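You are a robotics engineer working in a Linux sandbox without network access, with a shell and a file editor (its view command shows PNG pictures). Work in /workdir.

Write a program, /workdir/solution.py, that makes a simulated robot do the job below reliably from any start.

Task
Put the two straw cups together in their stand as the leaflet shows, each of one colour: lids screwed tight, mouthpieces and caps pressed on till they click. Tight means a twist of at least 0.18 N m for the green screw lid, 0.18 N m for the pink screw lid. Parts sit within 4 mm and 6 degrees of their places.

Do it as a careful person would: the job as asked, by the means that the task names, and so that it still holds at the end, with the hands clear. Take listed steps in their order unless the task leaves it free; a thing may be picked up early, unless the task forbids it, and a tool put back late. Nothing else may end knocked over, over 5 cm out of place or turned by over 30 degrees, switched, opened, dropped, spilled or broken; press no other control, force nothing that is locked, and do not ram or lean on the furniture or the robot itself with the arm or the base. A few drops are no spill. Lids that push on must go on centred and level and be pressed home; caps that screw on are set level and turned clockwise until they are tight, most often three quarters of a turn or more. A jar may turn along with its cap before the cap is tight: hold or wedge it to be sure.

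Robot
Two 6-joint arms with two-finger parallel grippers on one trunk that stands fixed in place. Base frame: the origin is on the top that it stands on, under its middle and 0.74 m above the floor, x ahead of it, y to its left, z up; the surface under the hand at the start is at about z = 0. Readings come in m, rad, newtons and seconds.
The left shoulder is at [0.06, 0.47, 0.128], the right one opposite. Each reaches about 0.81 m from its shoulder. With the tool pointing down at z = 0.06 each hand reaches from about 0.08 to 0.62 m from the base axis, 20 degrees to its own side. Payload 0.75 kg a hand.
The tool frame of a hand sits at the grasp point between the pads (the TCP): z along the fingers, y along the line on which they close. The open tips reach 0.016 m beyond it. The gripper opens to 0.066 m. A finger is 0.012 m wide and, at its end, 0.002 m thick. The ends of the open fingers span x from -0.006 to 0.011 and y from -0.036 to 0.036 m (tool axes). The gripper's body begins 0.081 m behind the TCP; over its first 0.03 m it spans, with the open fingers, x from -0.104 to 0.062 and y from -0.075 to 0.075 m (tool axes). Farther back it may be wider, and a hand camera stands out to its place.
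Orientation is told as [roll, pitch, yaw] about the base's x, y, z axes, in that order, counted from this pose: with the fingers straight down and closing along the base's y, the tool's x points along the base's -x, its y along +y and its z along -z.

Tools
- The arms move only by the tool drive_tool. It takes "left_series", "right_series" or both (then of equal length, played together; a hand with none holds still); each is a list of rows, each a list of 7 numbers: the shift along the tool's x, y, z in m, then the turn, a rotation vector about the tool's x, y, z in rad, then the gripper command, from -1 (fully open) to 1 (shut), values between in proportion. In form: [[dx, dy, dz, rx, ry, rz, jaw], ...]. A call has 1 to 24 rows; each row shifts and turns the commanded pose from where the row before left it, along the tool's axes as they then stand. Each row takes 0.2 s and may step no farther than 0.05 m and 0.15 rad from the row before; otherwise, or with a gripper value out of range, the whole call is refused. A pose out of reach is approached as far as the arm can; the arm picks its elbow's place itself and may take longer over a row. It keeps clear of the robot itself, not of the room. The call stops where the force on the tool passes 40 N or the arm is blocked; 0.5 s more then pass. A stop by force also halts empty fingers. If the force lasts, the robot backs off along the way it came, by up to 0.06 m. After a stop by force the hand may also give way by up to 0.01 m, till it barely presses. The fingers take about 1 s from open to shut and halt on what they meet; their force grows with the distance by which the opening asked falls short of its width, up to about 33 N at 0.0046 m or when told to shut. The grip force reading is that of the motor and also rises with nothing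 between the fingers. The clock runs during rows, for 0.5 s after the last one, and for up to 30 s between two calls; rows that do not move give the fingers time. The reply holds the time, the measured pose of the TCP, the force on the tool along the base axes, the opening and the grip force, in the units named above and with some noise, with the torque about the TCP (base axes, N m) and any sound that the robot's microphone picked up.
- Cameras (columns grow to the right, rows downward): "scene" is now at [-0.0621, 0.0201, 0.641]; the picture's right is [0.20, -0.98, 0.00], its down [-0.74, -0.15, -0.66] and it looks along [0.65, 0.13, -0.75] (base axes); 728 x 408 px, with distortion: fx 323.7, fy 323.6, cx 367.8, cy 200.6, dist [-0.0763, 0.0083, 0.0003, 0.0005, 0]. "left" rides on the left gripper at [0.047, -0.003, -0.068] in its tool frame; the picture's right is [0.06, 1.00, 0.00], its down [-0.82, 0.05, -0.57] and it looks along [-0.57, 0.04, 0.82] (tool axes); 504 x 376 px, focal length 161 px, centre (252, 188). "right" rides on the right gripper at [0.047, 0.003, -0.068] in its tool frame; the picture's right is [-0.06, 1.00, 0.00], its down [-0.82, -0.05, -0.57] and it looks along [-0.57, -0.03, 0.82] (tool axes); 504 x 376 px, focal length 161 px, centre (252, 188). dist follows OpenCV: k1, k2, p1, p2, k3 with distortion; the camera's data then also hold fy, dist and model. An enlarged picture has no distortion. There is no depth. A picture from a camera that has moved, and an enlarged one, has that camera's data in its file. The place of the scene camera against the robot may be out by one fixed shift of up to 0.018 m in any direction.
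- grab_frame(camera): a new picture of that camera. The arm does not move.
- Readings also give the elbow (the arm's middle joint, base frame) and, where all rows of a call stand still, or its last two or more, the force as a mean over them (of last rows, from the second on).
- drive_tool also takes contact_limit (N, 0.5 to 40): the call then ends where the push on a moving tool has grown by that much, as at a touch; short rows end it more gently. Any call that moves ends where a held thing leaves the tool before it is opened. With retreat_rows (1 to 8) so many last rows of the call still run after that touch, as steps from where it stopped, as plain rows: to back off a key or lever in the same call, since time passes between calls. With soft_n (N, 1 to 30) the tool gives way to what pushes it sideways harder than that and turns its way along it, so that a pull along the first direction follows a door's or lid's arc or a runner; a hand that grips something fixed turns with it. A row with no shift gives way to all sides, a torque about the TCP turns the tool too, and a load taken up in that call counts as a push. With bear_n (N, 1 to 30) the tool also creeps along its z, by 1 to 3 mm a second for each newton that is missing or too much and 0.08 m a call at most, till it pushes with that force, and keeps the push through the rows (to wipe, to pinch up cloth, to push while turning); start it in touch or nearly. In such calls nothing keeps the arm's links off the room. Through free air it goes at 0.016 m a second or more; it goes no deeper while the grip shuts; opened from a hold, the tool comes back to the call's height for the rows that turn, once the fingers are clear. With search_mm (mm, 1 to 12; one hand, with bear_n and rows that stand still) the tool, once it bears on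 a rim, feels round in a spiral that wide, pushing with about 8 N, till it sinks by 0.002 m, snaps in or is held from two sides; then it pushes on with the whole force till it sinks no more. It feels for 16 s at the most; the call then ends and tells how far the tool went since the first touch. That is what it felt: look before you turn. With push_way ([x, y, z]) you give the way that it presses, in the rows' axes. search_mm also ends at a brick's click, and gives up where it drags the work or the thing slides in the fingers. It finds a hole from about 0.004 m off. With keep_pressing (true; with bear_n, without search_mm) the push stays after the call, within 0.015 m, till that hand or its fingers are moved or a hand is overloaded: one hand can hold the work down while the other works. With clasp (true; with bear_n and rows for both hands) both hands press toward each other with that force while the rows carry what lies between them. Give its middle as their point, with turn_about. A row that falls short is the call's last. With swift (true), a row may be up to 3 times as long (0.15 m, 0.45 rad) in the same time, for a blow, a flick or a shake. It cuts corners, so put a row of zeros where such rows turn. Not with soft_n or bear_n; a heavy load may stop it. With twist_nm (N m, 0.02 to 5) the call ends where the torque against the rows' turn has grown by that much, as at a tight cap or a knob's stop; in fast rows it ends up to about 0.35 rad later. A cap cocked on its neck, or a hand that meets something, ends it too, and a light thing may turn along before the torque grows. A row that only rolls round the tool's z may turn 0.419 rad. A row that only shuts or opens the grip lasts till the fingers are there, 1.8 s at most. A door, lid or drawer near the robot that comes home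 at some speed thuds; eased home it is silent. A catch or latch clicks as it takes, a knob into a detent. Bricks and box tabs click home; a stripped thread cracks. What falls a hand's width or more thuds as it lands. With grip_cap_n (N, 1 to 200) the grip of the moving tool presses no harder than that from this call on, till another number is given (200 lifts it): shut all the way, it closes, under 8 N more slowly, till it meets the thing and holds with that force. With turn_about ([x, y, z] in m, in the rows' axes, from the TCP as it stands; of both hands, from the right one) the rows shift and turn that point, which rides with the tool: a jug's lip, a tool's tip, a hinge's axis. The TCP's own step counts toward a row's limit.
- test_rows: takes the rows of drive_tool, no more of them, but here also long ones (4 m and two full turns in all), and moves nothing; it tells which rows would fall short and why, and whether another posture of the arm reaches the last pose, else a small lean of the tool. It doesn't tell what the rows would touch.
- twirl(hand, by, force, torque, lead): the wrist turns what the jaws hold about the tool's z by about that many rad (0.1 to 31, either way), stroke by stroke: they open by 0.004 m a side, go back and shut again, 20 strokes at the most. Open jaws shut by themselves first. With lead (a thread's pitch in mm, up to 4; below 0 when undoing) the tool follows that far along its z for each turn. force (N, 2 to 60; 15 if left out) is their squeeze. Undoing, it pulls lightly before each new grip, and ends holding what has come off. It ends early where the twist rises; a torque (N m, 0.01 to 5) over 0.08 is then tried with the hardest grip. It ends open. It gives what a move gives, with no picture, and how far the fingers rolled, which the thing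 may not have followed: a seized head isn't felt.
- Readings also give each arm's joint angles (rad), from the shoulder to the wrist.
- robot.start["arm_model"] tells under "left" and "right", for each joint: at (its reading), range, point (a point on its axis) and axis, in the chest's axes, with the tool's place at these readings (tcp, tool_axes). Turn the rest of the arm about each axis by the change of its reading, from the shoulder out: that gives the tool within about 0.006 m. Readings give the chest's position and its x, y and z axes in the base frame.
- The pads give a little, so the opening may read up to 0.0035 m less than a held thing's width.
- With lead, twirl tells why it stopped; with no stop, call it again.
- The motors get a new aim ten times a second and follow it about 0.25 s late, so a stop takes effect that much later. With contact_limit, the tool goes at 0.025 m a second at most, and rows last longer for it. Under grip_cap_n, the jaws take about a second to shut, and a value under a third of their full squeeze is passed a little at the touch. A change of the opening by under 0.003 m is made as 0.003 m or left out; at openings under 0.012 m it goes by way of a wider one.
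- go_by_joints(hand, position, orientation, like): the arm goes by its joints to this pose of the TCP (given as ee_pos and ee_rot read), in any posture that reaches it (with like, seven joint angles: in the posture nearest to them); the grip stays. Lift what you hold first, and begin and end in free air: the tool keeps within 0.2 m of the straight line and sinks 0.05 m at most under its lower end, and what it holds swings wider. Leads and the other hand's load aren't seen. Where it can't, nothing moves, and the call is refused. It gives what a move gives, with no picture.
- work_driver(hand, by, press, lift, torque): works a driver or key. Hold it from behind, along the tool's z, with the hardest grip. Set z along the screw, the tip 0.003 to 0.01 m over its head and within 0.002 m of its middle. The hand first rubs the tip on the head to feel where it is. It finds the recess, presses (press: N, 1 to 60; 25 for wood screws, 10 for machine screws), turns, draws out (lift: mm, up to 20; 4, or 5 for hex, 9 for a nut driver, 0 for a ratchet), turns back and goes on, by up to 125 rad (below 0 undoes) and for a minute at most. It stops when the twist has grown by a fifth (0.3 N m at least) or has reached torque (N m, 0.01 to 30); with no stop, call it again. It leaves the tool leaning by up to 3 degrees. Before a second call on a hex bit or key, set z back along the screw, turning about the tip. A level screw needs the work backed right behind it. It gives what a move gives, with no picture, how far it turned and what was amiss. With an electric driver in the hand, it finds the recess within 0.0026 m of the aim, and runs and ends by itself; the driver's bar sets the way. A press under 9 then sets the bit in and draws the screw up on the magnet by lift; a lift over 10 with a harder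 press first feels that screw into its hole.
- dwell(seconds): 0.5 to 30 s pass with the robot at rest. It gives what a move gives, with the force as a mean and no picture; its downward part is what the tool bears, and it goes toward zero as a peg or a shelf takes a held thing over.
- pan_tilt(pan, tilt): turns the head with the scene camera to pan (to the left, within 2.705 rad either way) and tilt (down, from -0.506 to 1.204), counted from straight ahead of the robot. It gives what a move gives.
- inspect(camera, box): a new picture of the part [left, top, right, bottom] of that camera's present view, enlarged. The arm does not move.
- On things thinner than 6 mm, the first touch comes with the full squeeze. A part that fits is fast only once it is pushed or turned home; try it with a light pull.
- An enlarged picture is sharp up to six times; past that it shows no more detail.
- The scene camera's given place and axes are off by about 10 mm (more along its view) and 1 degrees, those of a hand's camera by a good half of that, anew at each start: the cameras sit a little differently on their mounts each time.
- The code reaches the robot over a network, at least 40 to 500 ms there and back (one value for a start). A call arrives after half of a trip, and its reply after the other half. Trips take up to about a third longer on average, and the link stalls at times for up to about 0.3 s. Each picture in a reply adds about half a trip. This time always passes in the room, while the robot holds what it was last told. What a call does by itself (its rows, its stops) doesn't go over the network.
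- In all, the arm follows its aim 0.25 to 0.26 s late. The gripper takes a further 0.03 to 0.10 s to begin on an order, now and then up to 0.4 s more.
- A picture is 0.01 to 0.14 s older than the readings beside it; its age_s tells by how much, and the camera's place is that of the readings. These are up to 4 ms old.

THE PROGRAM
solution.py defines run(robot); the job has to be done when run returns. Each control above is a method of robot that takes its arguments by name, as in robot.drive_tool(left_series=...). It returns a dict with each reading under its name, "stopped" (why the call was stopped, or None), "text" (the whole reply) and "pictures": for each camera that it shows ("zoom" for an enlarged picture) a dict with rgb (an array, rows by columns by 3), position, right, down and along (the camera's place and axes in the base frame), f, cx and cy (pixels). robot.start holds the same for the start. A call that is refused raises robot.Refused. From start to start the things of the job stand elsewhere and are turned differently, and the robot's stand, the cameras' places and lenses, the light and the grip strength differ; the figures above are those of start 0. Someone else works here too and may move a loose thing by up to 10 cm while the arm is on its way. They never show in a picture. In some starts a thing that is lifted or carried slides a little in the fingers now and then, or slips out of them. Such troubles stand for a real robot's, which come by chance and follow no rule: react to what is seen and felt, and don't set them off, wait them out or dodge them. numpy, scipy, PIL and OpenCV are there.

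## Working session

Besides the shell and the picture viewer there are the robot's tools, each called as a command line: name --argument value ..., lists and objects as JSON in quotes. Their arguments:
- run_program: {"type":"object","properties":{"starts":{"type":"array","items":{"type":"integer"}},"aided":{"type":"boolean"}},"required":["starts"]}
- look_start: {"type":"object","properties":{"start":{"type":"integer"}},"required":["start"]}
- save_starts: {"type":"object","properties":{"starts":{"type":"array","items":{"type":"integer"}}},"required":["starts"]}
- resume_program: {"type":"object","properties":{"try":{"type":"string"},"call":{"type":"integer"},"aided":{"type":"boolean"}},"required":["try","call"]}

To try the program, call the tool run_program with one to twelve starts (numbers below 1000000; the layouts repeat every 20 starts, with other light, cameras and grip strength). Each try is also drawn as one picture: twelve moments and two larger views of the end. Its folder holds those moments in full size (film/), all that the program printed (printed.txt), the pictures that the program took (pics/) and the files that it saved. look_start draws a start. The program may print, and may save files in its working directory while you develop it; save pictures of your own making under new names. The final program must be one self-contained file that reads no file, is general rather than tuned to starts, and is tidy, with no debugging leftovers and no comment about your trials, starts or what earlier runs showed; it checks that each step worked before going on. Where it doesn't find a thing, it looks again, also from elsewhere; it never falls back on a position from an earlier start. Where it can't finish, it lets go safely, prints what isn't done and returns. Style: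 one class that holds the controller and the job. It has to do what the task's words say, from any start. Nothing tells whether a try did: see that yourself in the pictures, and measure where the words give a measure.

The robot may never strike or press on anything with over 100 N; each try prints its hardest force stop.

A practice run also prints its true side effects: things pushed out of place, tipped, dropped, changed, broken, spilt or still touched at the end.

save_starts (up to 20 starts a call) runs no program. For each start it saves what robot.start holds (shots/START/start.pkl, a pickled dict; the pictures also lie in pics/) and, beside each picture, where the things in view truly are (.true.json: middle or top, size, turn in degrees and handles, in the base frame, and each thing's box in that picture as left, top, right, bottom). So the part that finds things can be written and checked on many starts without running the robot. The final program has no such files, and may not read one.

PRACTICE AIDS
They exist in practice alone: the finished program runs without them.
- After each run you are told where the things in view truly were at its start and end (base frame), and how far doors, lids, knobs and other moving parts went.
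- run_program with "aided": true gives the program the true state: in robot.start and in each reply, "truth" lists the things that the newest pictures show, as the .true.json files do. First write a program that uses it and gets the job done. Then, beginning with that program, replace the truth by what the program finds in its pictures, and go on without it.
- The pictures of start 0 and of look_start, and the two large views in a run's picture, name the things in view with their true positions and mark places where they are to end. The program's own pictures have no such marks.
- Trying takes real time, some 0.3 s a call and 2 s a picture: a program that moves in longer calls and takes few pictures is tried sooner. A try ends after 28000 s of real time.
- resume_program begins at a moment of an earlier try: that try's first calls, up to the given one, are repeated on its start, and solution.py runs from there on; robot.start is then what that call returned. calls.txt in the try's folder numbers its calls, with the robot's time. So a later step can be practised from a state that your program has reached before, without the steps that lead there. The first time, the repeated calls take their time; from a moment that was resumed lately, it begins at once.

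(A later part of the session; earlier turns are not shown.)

run_program --starts '[300,301,302,303,304,305,306,307,308,309]'

```text
start 300: the program ran to its end; ended at 1342 s after 923 calls; force stops 0; side effects: none; picture: runs/042_start300/film.png
truly, at the start (base frame, m): green cup middle [0.324, 0.402, 0.055], turned 107.0 degrees; green handle ring middle [0.45, 0.418, 0.016], turned -69.0 degrees; green valve straw middle [0.193, 0.188, 0.021], turned -86.0 degrees; pink cup middle [0.184, 0.047, 0.055], turned 169.0 degrees; pink handle ring middle [0.388, -0.235, 0.039], turned -90.0 degrees; pink valve straw middle [0.455, -0.158, 0.021], turned -55.0 degrees; green screw lid middle [0.101, 0.323, 0.014], turned -161.0 degrees; green mouthpiece middle [0.189, -0.052, 0.017], turned -89.0 degrees; green dust cap middle [0.265, 0.249, 0.031], turned 163.0 degrees; pink screw lid middle [0.225, -0.24, 0.023], turned -90.0 degrees; pink mouthpiece middle [0.285, -0.15, 0.017], turned -94.0 degrees; pink dust cap middle [0.205, -0.087, 0.031], turned 131.0 degrees; white cup stand middle [0.31, 0.05, 0.024], turned -90.0 degrees; straw cup board middle [0.31, 0.05, 0.044], turned -90.0 degrees
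truly, at the end (base frame, m): green cup middle [0.31, 0.118, 0.065], turned 66.0 degrees; green handle ring middle [0.31, 0.118, 0.074], turned 89.0 degrees; pink cup middle [0.308, -0.018, 0.065], turned 144.0 degrees; pink handle ring middle [0.308, -0.018, 0.074], turned -90.0 degrees; green screw lid middle [0.31, 0.118, 0.111], turned 52.0 degrees; green dust cap middle [0.31, 0.118, 0.145], turned 20.0 degrees; pink screw lid middle [0.308, -0.018, 0.111], turned 8.0 degrees; pink dust cap middle [0.308, -0.018, 0.145], turned -99.0 degrees; yellow t-shirt middle [0.286, 0.668, 0.032], its own corners (two of the hem, then the upper outer ends) [[0.29, 0.589, 0.001], [0.282, 0.661, 0.001], [0.384, 0.717, 0.001], [0.209, 0.613, 0.001]], the middle of its top edge [0.309, 0.752, 0.005], 21% lying open

start 301: the program ran to its end; ended at 1056 s after 843 calls; force stops 0; side effects: none; picture: runs/042_start301/film.png
truly, at the start (base frame, m): green cup middle [0.115, 0.27, 0.046], turned 154.0 degrees; green handle ring middle [0.298, 0.379, 0.033], turned 167.0 degrees; green valve straw middle [0.273, 0.29, 0.027], turned -33.0 degrees; pink cup middle [0.211, 0.153, 0.055], turned -170.0 degrees; pink handle ring middle [0.388, -0.235, 0.039], turned -90.0 degrees; pink valve straw middle [0.488, -0.218, 0.057], turned 110.0 degrees; green screw lid middle [0.187, 0.035, 0.023], turned -75.0 degrees; green mouthpiece middle [0.211, 0.222, 0.017], turned -75.0 degrees; green dust cap middle [0.498, 0.395, 0.022], turned -19.0 degrees; pink screw lid middle [0.225, -0.24, 0.023], turned -90.0 degrees; pink mouthpiece middle [0.235, -0.07, 0.017], turned -59.0 degrees; pink dust cap middle [0.145, -0.091, 0.022], turned -18.0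 degrees; white cup stand middle [0.31, 0.05, 0.024], turned -90.0 degrees; straw cup board middle [0.31, 0.05, 0.044], turned -90.0 degrees; straw cup leaflet middle [0.59, 0.08, 0.133], turned -89.0 degrees
truly, at the end (base frame, m): green cup middle [0.31, 0.119, 0.065], turned 170.0 degrees; green handle ring middle [0.31, 0.119, 0.074], turned 90.0 degrees; pink cup middle [0.308, -0.018, 0.065], turned -166.0 degrees; pink handle ring middle [0.309, -0.018, 0.074], turned -91.0 degrees; green screw lid middle [0.31, 0.119, 0.111], turned 123.0 degrees; green dust cap middle [0.31, 0.119, 0.145], turned -41.0 degrees; pink screw lid middle [0.308, -0.018, 0.111], turned 6.0 degrees; pink dust cap middle [0.308, -0.018, 0.145], turned -89.0 degrees; yellow t-shirt middle [0.285, 0.668, 0.032], its own corners (two of the hem, then the upper outer ends) [[0.29, 0.589, 0.001], [0.282, 0.661, 0.001], [0.384, 0.717, 0.001], [0.209, 0.613, 0.001]], the middle of its top edge [0.308, 0.752, 0.005], 21% lying open

start 302: the program ran to its end; ended at 1225 s after 871 calls; force stops 0; side effects: none; picture: runs/042_start302/film.png
truly, at the start (base frame, m): green cup middle [0.102, 0.156, 0.028], turned -104.0 degrees; green handle ring middle [0.445, 0.428, 0.016], turned 113.0 degrees; green valve straw middle [0.232, 0.294, 0.027], turned -158.0 degrees; pink cup middle [0.413, -0.018, 0.055], turned -100.0 degrees; pink handle ring middle [0.388, -0.235, 0.039], turned -90.0 degrees; pink valve straw middle [0.419, -0.101, 0.027], turned 40.0 degrees; green screw lid middle [0.053, 0.219, 0.014], turned -81.0 degrees; green mouthpiece middle [0.233, 0.032, 0.017], turned 14.0 degrees; green dust cap middle [0.183, 0.171, 0.031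], turned -114.0 degrees; pink screw lid middle [0.225, -0.24, 0.023], turned -90.0 degrees; pink mouthpiece middle [0.272, 0.227, 0.017], turned -11.0 degrees; pink dust cap middle [0.132, -0.076, 0.022], turned 9.0 degrees; white cup stand middle [0.31, 0.05, 0.024], turned -90.0 degrees; straw cup board middle [0.31, 0.05, 0.044], turned -90.0 degrees; straw cup leaflet middle [0.592, 0.063, 0.133], turned -89.0 degrees
truly, at the end (base frame, m): green cup middle [0.308, 0.118, 0.065], turned 71.0 degrees; green handle ring middle [0.308, 0.118, 0.074], turned -89.0 degrees; pink cup middle [0.308, -0.019, 0.065], turned -94.0 degrees; pink handle ring middle [0.308, -0.019, 0.074], turned -90.0 degrees; green screw lid middle [0.308, 0.118, 0.111], turned 134.0 degrees; green dust cap middle [0.308, 0.118, 0.145], turned 83.0 degrees; pink screw lid middle [0.308, -0.019, 0.111], turned 7.0 degrees; pink dust cap middle [0.308, -0.019, 0.145], turned -33.0 degrees; yellow t-shirt middle [0.286, 0.668, 0.032], its own corners (two of the hem, then the upper outer ends) [[0.29, 0.589, 0.001], [0.282, 0.661, 0.001], [0.384, 0.717, 0.001], [0.209, 0.613, 0.001]], the middle of its top edge [0.309, 0.752, 0.005], 21% lying open

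start 303: the program ran to its end; ended at 1396 s after 912 calls; force stops 0; side effects: none; picture: runs/042_start303/film.png
truly, at the start (base frame, m): green cup middle [0.306, 0.327, 0.055], turned -19.0 degrees; green handle ring middle [0.405, 0.464, 0.022], turned 86.0 degrees; green valve straw middle [0.24, -0.028, 0.021], turned 110.0 degrees; pink cup middle [0.1, -0.013, 0.046], turned -154.0 degrees; pink handle ring middle [0.438, -0.185, 0.039], turned -90.0 degrees; pink valve straw middle [0.458, 0.025, 0.027], turned 118.0 degrees; green screw lid middle [0.24, 0.155, 0.023], turned -169.0 degrees; green mouthpiece middle [0.515, 0.128, 0.008], turned 5.0 degrees; green dust cap middle [0.468, 0.236, 0.031], turned 24.0 degrees; pink screw lid middle [0.275, -0.19, 0.023], turned -90.0 degrees; pink mouthpiece middle [0.196, 0.236, 0.008], turned 143.0 degrees; pink dust cap middle [0.344, -0.405, 0.022], turned -78.0 degrees; white cup stand middle [0.36, 0.1, 0.024], turned -90.0 degrees; straw cup board middle [0.36, 0.1, 0.044], turned -90.0 degrees; straw cup leaflet middle [0.635, 0.1, 0.133], turned -90.0 degrees
truly, at the end (base frame, m): green cup middle [0.358, 0.168, 0.065], turned -34.0 degrees; green handle ring middle [0.358, 0.168, 0.074], turned -90.0 degrees; pink cup middle [0.359, 0.034, 0.065], turned -123.0 degrees; pink handle ring middle [0.36, 0.035, 0.074], turned -91.0 degrees; green screw lid middle [0.358, 0.168, 0.111], turned 13.0 degrees; green dust cap middle [0.358, 0.168, 0.145], turned 71.0 degrees; pink screw lid middle [0.359, 0.034, 0.111], turned 96.0 degrees; pink dust cap middle [0.359, 0.034, 0.145], turned -84.0 degrees; yellow t-shirt middle [0.335, 0.718, 0.032], its own corners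 (two of the hem, then the upper outer ends) [[0.34, 0.639, 0.001], [0.332, 0.711, 0.001], [0.434, 0.767, 0.001], [0.258, 0.663, 0.001]], the middle of its top edge [0.358, 0.802, 0.005], 21% lying open

start 304: the program ran to its end; ended at 1114 s after 925 calls; force stops 0; side effects: none; picture: runs/042_start304/film.png
truly, at the start (base frame, m): green cup middle [0.127, 0.084, 0.046], turned 166.0 degrees; green handle ring middle [0.394, 0.351, 0.028], turned -120.0 degrees; green valve straw middle [0.475, 0.227, 0.024], turned -75.0 degrees; pink cup middle [0.463, -0.036, 0.055], turned 121.0 degrees; pink handle ring middle [0.438, -0.285, 0.039], turned -90.0 degrees; pink valve straw middle [0.162, -0.205, 0.057], turned 94.0 degrees; green screw lid middle [0.275, 0.29, 0.023], turned -90.0 degrees; green mouthpiece middle [0.476, -0.125, 0.017], turned -65.0 degrees; green dust cap middle [0.526, 0.322, 0.025], turned -36.0 degrees; pink screw lid middle [0.275, -0.29, 0.023], turned -90.0 degrees; pink mouthpiece middle [0.26, 0.028, 0.017], turned -2.0 degrees; pink dust cap middle [0.224, -0.026, 0.031], turned -68.0 degrees; white cup stand middle [0.36, 0.0, 0.024], turned -90.0 degrees; straw cup board middle [0.36, 0.0, 0.044], turned -90.0 degrees; straw cup leaflet middle [0.637, 0.003, 0.133], turned -90.0 degrees
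truly, at the end (base frame, m): green cup middle [0.36, 0.069, 0.065], turned -142.0 degrees; green handle ring middle [0.36, 0.069, 0.074], turned -90.0 degrees; pink cup middle [0.359, -0.068, 0.065], turned 127.0 degrees; pink handle ring middle [0.36, -0.068, 0.074], turned -90.0 degrees; green screw lid middle [0.36, 0.069, 0.111], turned 72.0 degrees; green dust cap middle [0.36, 0.069, 0.145], turned 71.0 degrees; pink screw lid middle [0.359, -0.068, 0.111], turned 102.0 degrees; pink dust cap middle [0.359, -0.068, 0.145], turned -51.0 degrees; yellow t-shirt middle [0.336, 0.618, 0.032], its own corners (two of the hem, then the upper outer ends) [[0.34, 0.539, 0.001], [0.332, 0.611, 0.001], [0.434, 0.667, 0.001], [0.259, 0.563, 0.001]], the middle of its top edge [0.359, 0.702, 0.005], 21% lying open

start 305: the program ran to its end; ended at 1126 s after 918 calls; force stops 0; side effects: none; picture: runs/042_start305/film.png
truly, at the start (base frame, m): green cup middle [0.256, 0.002, 0.055], turned 38.0 degrees; green handle ring middle [0.459, 0.324, 0.028], turned 4.0 degrees; green valve straw middle [0.195, 0.217, 0.057], turned 178.0 degrees; pink cup middle [0.479, 0.003, 0.055], turned -170.0 degrees; pink handle ring middle [0.438, -0.185, 0.039], turned -90.0 degrees; pink valve straw middle [0.215, 0.114, 0.057], turned -175.0 degrees; green screw lid middle [0.09, 0.262, 0.014], turned 139.0 degrees; green mouthpiece middle [0.461, 0.164, 0.017], turned 122.0 degrees; green dust cap middle [0.302, 0.329, 0.031], turned 26.0 degrees; pink screw lid middle [0.275, -0.19, 0.023], turned -90.0 degrees; pink mouthpiece middle [0.179, -0.064, 0.008], turned -88.0 degrees; pink dust cap middle [0.325, -0.118, 0.031], turned -76.0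 degrees; white cup stand middle [0.36, 0.1, 0.024], turned -90.0 degrees; straw cup board middle [0.36, 0.1, 0.044], turned -90.0 degrees; straw cup leaflet middle [0.637, 0.11, 0.133], turned -92.0 degrees
truly, at the end (base frame, m): green cup middle [0.359, 0.17, 0.065], turned 66.0 degrees; green handle ring middle [0.36, 0.17, 0.074], turned -90.0 degrees; pink cup middle [0.359, 0.034, 0.065], turned -160.0 degrees; pink handle ring middle [0.358, 0.034, 0.074], turned -90.0 degrees; green screw lid middle [0.359, 0.17, 0.111], turned -6.0 degrees; green dust cap middle [0.359, 0.17, 0.145], turned 72.0 degrees; pink screw lid middle [0.359, 0.034, 0.111], turned 95.0 degrees; pink dust cap middle [0.359, 0.034, 0.145], turned -132.0 degrees; yellow t-shirt middle [0.335, 0.718, 0.032], its own corners (two of the hem, then the upper outer ends) [[0.34, 0.639, 0.001], [0.332, 0.711, 0.001], [0.434, 0.767, 0.001], [0.258, 0.663, 0.001]], the middle of its top edge [0.358, 0.802, 0.005], 21% lying open

start 306: the program ran to its end; ended at 1132 s after 961 calls; force stops 0; side effects: none; picture: runs/042_start306/film.png
truly, at the start (base frame, m): green cup middle [0.259, 0.003, 0.055], turned -22.0 degrees; green handle ring middle [0.451, 0.439, 0.019], turned -171.0 degrees; green valve straw middle [0.265, 0.375, 0.027], turned 8.0 degrees; pink cup middle [0.25, -0.095, 0.055], turned -135.0 degrees; pink handle ring middle [0.438, -0.185, 0.039], turned -90.0 degrees; pink valve straw middle [0.498, 0.006, 0.021], turned 24.0 degrees; green screw lid middle [0.1, 0.269, 0.014], turned 164.0 degrees; green mouthpiece middle [0.484, 0.234, 0.017], turned 40.0 degrees; green dust cap middle [0.366, 0.27, 0.031], turned 113.0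 degrees; pink screw lid middle [0.275, -0.19, 0.023], turned -90.0 degrees; pink mouthpiece middle [0.458, 0.05, 0.017], turned -40.0 degrees; pink dust cap middle [0.423, -0.337, 0.022], turned 143.0 degrees; white cup stand middle [0.36, 0.1, 0.024], turned -90.0 degrees; straw cup board middle [0.36, 0.1, 0.044], turned -90.0 degrees; straw cup leaflet middle [0.635, 0.1, 0.133], turned -90.0 degrees
truly, at the end (base frame, m): green cup middle [0.361, 0.169, 0.065], turned 0.0 degrees; green handle ring middle [0.363, 0.17, 0.074], turned 90.0 degrees; pink cup middle [0.359, 0.033, 0.065], turned -136.0 degrees; pink handle ring middle [0.359, 0.033, 0.074], turned -90.0 degrees; green screw lid middle [0.361, 0.169, 0.111], turned 12.0 degrees; green dust cap middle [0.361, 0.169, 0.145], turned 76.0 degrees; pink screw lid middle [0.359, 0.033, 0.111], turned 92.0 degrees; pink dust cap middle [0.359, 0.033, 0.145], turned 8.0 degrees; yellow t-shirt middle [0.336, 0.718, 0.032], its own corners (two of the hem, then the upper outer ends) [[0.34, 0.639, 0.001], [0.332, 0.711, 0.001], [0.434, 0.767, 0.001], [0.259, 0.663, 0.001]], the middle of its top edge [0.359, 0.802, 0.005], 21% lying open

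start 307: the program ran to its end; ended at 1168 s after 825 calls; force stops 0; side effects: none; picture: runs/042_start307/film.png
truly, at the start (base frame, m): green cup middle [0.461, 0.121, 0.055], turned -112.0 degrees; green handle ring middle [0.403, 0.243, 0.033], turned -16.0 degrees; green valve straw middle [0.186, 0.091, 0.057], turned 85.0 degrees; pink cup middle [0.227, -0.291, 0.055], turned -124.0 degrees; pink handle ring middle [0.438, -0.385, 0.039], turned -90.0 degrees; pink valve straw middle [0.464, -0.207, 0.025], turned -107.0 degrees; green screw lid middle [0.28, 0.113, 0.023], turned -124.0 degrees; green mouthpiece middle [0.452, -0.144, 0.017], turned 95.0 degrees; green dust cap middle [0.246, 0.007, 0.031], turned 167.0 degrees; pink screw lid middle [0.275, -0.39, 0.023], turned -90.0 degrees; pink mouthpiece middle [0.53, -0.273, 0.008], turned -150.0 degrees; pink dust cap middle [0.477, -0.066, 0.031], turned 132.0 degrees; white cup stand middle [0.36, -0.1, 0.024], turned -90.0 degrees; straw cup board middle [0.36, -0.1, 0.044], turned -90.0 degrees; straw cup leaflet middle [0.642, -0.082, 0.133], turned -91.0 degrees
truly, at the end (base frame, m): green cup middle [0.361, -0.032, 0.065], turned -108.0 degrees; green handle ring middle [0.361, -0.033, 0.074], turned -89.0 degrees; pink cup middle [0.185, -0.368, 0.031], turned 79.0 degrees; pink handle ring middle [0.268, -0.051, 0.032], turned -138.0 degrees; pink valve straw middle [0.47, -0.224, 0.024], turned 149.0 degrees; green screw lid middle [0.361, -0.032, 0.111], turned 51.0 degrees; green dust cap middle [0.361, -0.032, 0.145], turned 77.0 degrees; pink screw lid middle [0.275, -0.39, 0.023], turned -90.0 degrees; pink mouthpiece middle [0.53, -0.273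, 0.008], turned -150.0 degrees; pink dust cap middle [0.46, -0.045, 0.031], turned 129.0 degrees; yellow t-shirt middle [0.335, 0.518, 0.032], its own corners (two of the hem, then the upper outer ends) [[0.34, 0.439, 0.001], [0.332, 0.511, 0.001], [0.434, 0.567, 0.001], [0.259, 0.463, 0.001]], the middle of its top edge [0.358, 0.602, 0.005], 21% lying open
Not done: the pink valve straw (no hand can get at the pink valve straw).
Not done: the pink screw lid (not begun).
Not done: the pink mouthpiece (not begun).
Not done: the pink dust cap (not begun).

start 308: the program ran to its end; ended at 1067 s after 885 calls; force stops 0; side effects: none; picture: runs/042_start308/film.png
truly, at the start (base frame, m): green cup middle [0.105, 0.144, 0.046], turned -148.0 degrees; green handle ring middle [0.446, 0.407, 0.024], turned -65.0 degrees; green valve straw middle [0.363, 0.434, 0.021], turned 6.0 degrees; pink cup middle [0.079, -0.113, 0.028], turned 87.0 degrees; pink handle ring middle [0.388, -0.235, 0.039], turned -90.0 degrees; pink valve straw middle [0.485, -0.253, 0.057], turned -62.0 degrees; green screw lid middle [0.287, 0.243, 0.023], turned 23.0 degrees; green mouthpiece middle [0.313, -0.128, 0.017], turned 143.0 degrees; green dust cap middle [0.427, 0.051, 0.031], turned 156.0 degrees; pink screw lid middle [0.225, -0.24, 0.023], turned -90.0 degrees; pink mouthpiece middle [0.205, -0.18, 0.017], turned 73.0 degrees; pink dust cap middle [0.404, -0.06, 0.031], turned 119.0 degrees; white cup stand middle [0.31, 0.05, 0.024], turned -90.0 degrees; straw cup board middle [0.31, 0.05, 0.044], turned -90.0 degrees; straw cup leaflet middle [0.59, 0.061, 0.133], turned -91.0 degrees
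truly, at the end (base frame, m): green cup middle [0.31, 0.119, 0.065], turned -126.0 degrees; green handle ring middle [0.311, 0.119, 0.074], turned -90.0 degrees; pink cup middle [0.309, -0.019, 0.065], turned -36.0 degrees; pink handle ring middle [0.309, -0.019, 0.074], turned -90.0 degrees; green screw lid middle [0.31, 0.119, 0.111], turned -174.0 degrees; green dust cap middle [0.31, 0.119, 0.145], turned 18.0 degrees; pink screw lid middle [0.309, -0.019, 0.111], turned 1.0 degrees; pink dust cap middle [0.309, -0.019, 0.145], turned 162.0 degrees; yellow t-shirt middle [0.285, 0.668, 0.032], its own corners (two of the hem, then the upper outer ends) [[0.29, 0.589, 0.001], [0.282, 0.661, 0.001], [0.384, 0.717, 0.001], [0.209, 0.613, 0.001]], the middle of its top edge [0.309, 0.752, 0.005], 21% lying open

start 309: the program ran to its end; ended at 1278 s after 871 calls; force stops 0; side effects: none; picture: runs/042_start309/film.png
truly, at the start (base frame, m): green cup middle [0.267, 0.104, 0.055], turned 98.0 degrees; green handle ring middle [0.546, 0.335, 0.018], turned -38.0 degrees; green valve straw middle [0.465, -0.099, 0.027], turned 139.0 degrees; pink cup middle [0.143, -0.047, 0.028], turned -93.0 degrees; pink handle ring middle [0.438, -0.285, 0.039], turned -90.0 degrees; pink valve straw middle [0.338, -0.177, 0.027], turned -159.0 degrees; green screw lid middle [0.25, 0.248, 0.023], turned -68.0 degrees; green mouthpiece middle [0.201, -0.197, 0.008], turned 136.0 degrees; green dust cap middle [0.348, 0.183, 0.031], turned -108.0 degrees; pink screw lid middle [0.275, -0.29, 0.023], turned -90.0 degrees; pink mouthpiece middle [0.525, -0.18, 0.008], turned -147.0 degrees; pink dust cap middle [0.263, -0.388, 0.022], turned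 -179.0 degrees; white cup stand middle [0.36, 0.0, 0.024], turned -90.0 degrees; straw cup board middle [0.36, 0.0, 0.044], turned -90.0 degrees; straw cup leaflet middle [0.635, 0.0, 0.133], turned -90.0 degrees
truly, at the end (base frame, m): green cup middle [0.361, 0.068, 0.065], turned 96.0 degrees; green handle ring middle [0.361, 0.069, 0.074], turned -92.0 degrees; pink cup middle [0.359, -0.068, 0.065], turned -157.0 degrees; pink handle ring middle [0.359, -0.068, 0.074], turned -89.0 degrees; green screw lid middle [0.361, 0.068, 0.111], turned 119.0 degrees; green dust cap middle [0.361, 0.068, 0.145], turned 89.0 degrees; pink screw lid middle [0.359, -0.068, 0.111], turned 94.0 degrees; pink dust cap middle [0.359, -0.068, 0.145], turned -74.0 degrees; yellow t-shirt middle [0.335, 0.618, 0.032], its own corners (two of the hem, then the upper outer ends) [[0.34, 0.539, 0.001], [0.332, 0.611, 0.001], [0.434, 0.667, 0.001], [0.259, 0.563, 0.001]], the middle of its top edge [0.358, 0.702, 0.005], 21% lying open
```

```bash
cd /workdir; ls runs/042_start307 runs/042_start307/pics | head -20; sed -n 1,3p runs/042_start307/calls.txt; sed -n 270,420p runs/042_start307/calls.txt | cut -c1-130 | grep -v 'drive_tool *$' | head -160
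```

```text
runs/042_start307:
calls.txt
film
film.png
pics
printed.txt
solution.py

runs/042_start307/pics:
000_left.json
000_left.png
000_right.json
000_right.png
000_scene.json
000_scene.png
006_zoom.json
006_zoom.png
007_zoom.json
007_zoom.png
008_zoom.json
1 4.2 s drive_tool
2 6.5 s drive_tool
3 7.7 s pan_tilt
270 358.6 s inspect
271 358.8 s inspect
272 359.0 s inspect
273 359.2 s inspect
275 365.0 s inspect
276 365.2 s grab_frame
282 375.0 s inspect
284 378.1 s inspect
285 378.3 s inspect
287 381.6 s inspect
288 381.8 s inspect
294 387.2 s inspect
295 387.4 s inspect
303 394.9 s inspect
304 395.1 s inspect
310 402.8 s inspect
311 403.0 s inspect
313 407.7 s inspect
314 407.9 s inspect
315 408.1 s inspect
316 408.3 s inspect
319 416.4 s inspect
320 416.6 s grab_frame
326 425.9 s inspect
328 431.3 s inspect
329 431.5 s inspect
330 433.3 s inspect
332 438.5 s inspect
333 438.7 s inspect
335 442.2 s inspect
336 442.4 s inspect
338 447.3 s inspect
340 449.8 s inspect
341 450.0 s inspect
343 453.5 s inspect
344 453.7 s inspect
360 485.5 s inspect
361 485.7 s inspect
362 485.8 s inspect
363 486.0 s inspect
366 493.7 s inspect
367 493.9 s grab_frame
371 506.1 s inspect
372 506.3 s grab_frame
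378 515.6 s inspect
380 521.1 s inspect
381 521.3 s inspect
383 524.8 s inspect
384 524.9 s inspect
386 529.6 s inspect
388 531.8 s inspect
389 532.0 s inspect
391 535.4 s inspect
392 535.6 s inspect
394 540.5 s inspect
396 542.9 s inspect
397 543.0 s inspect
406 563.0 s inspect
407 563.2 s inspect
408 563.4 s inspect
409 563.6 s inspect
411 571.5 s inspect
412 571.7 s grab_frame
414 578.8 s inspect
415 579.0 s inspect
416 579.2 s inspect
417 579.4 s inspect
419 587.0 s grab_frame
```

View /workdir/runs/042_start307/film.png

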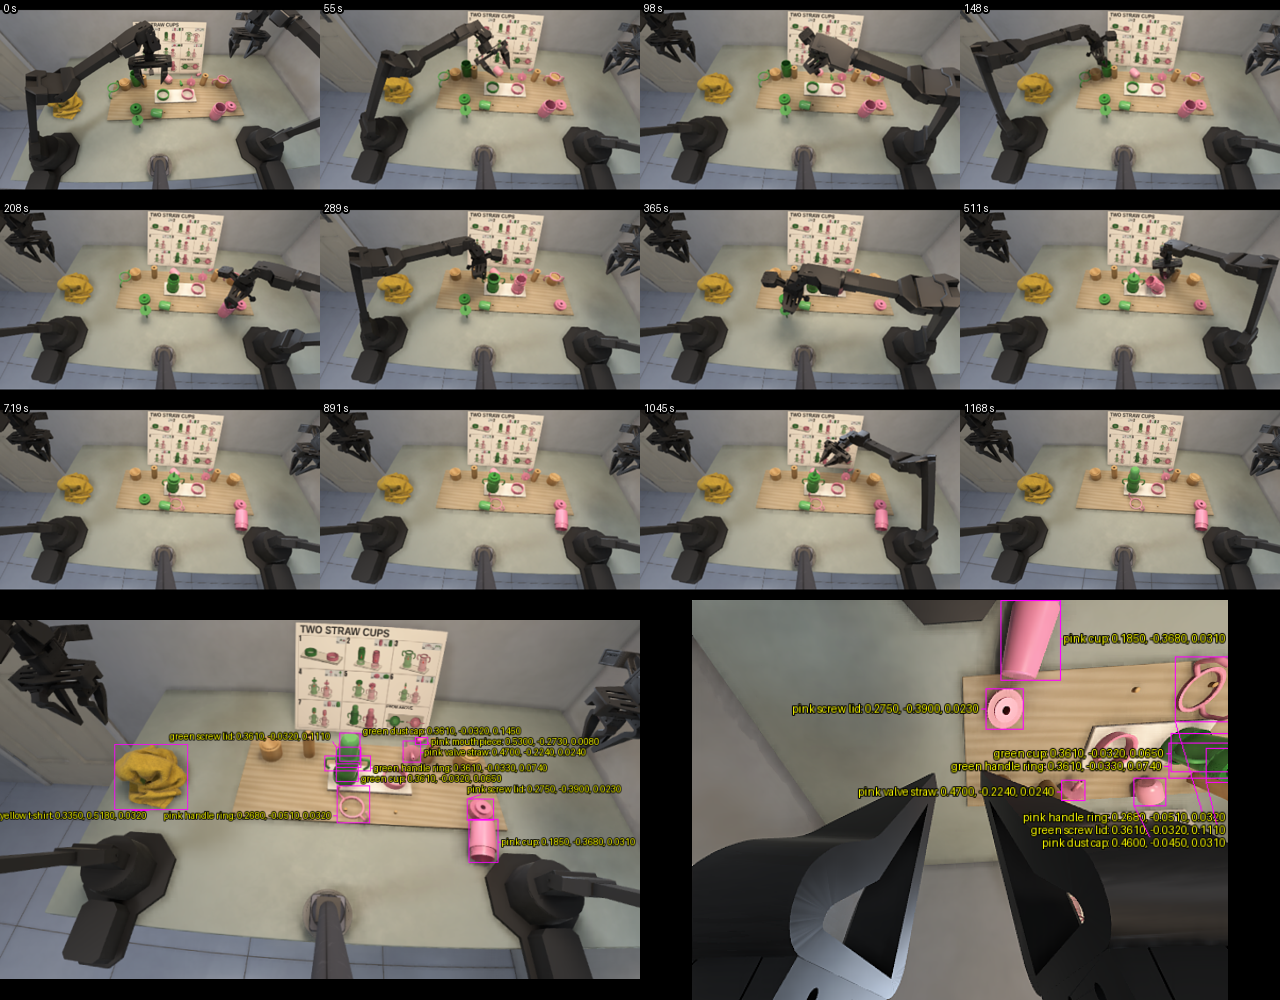

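```bash
cd /workdir; ls; ls runs | tail -15; wc -l src/*.py
```

```text
build.py
exp
final_v1.py
pics
runs
shots
solution.py
src
src_030
src_041
start0
tools
039_start217
039_start218
039_start219
040_start214
041_start214
042_start300
042_start301
042_start302
042_start303
042_start304
042_start305
042_start306
042_start307
042_start308
042_start309
   199 src/a_geom.py
    87 src/b_parts.py
   328 src/c_vision.py
   227 src/d_find.py
   132 src/e_arm.py
   125 src/f_plan.py
   837 src/g_job.py
  1935 total
```

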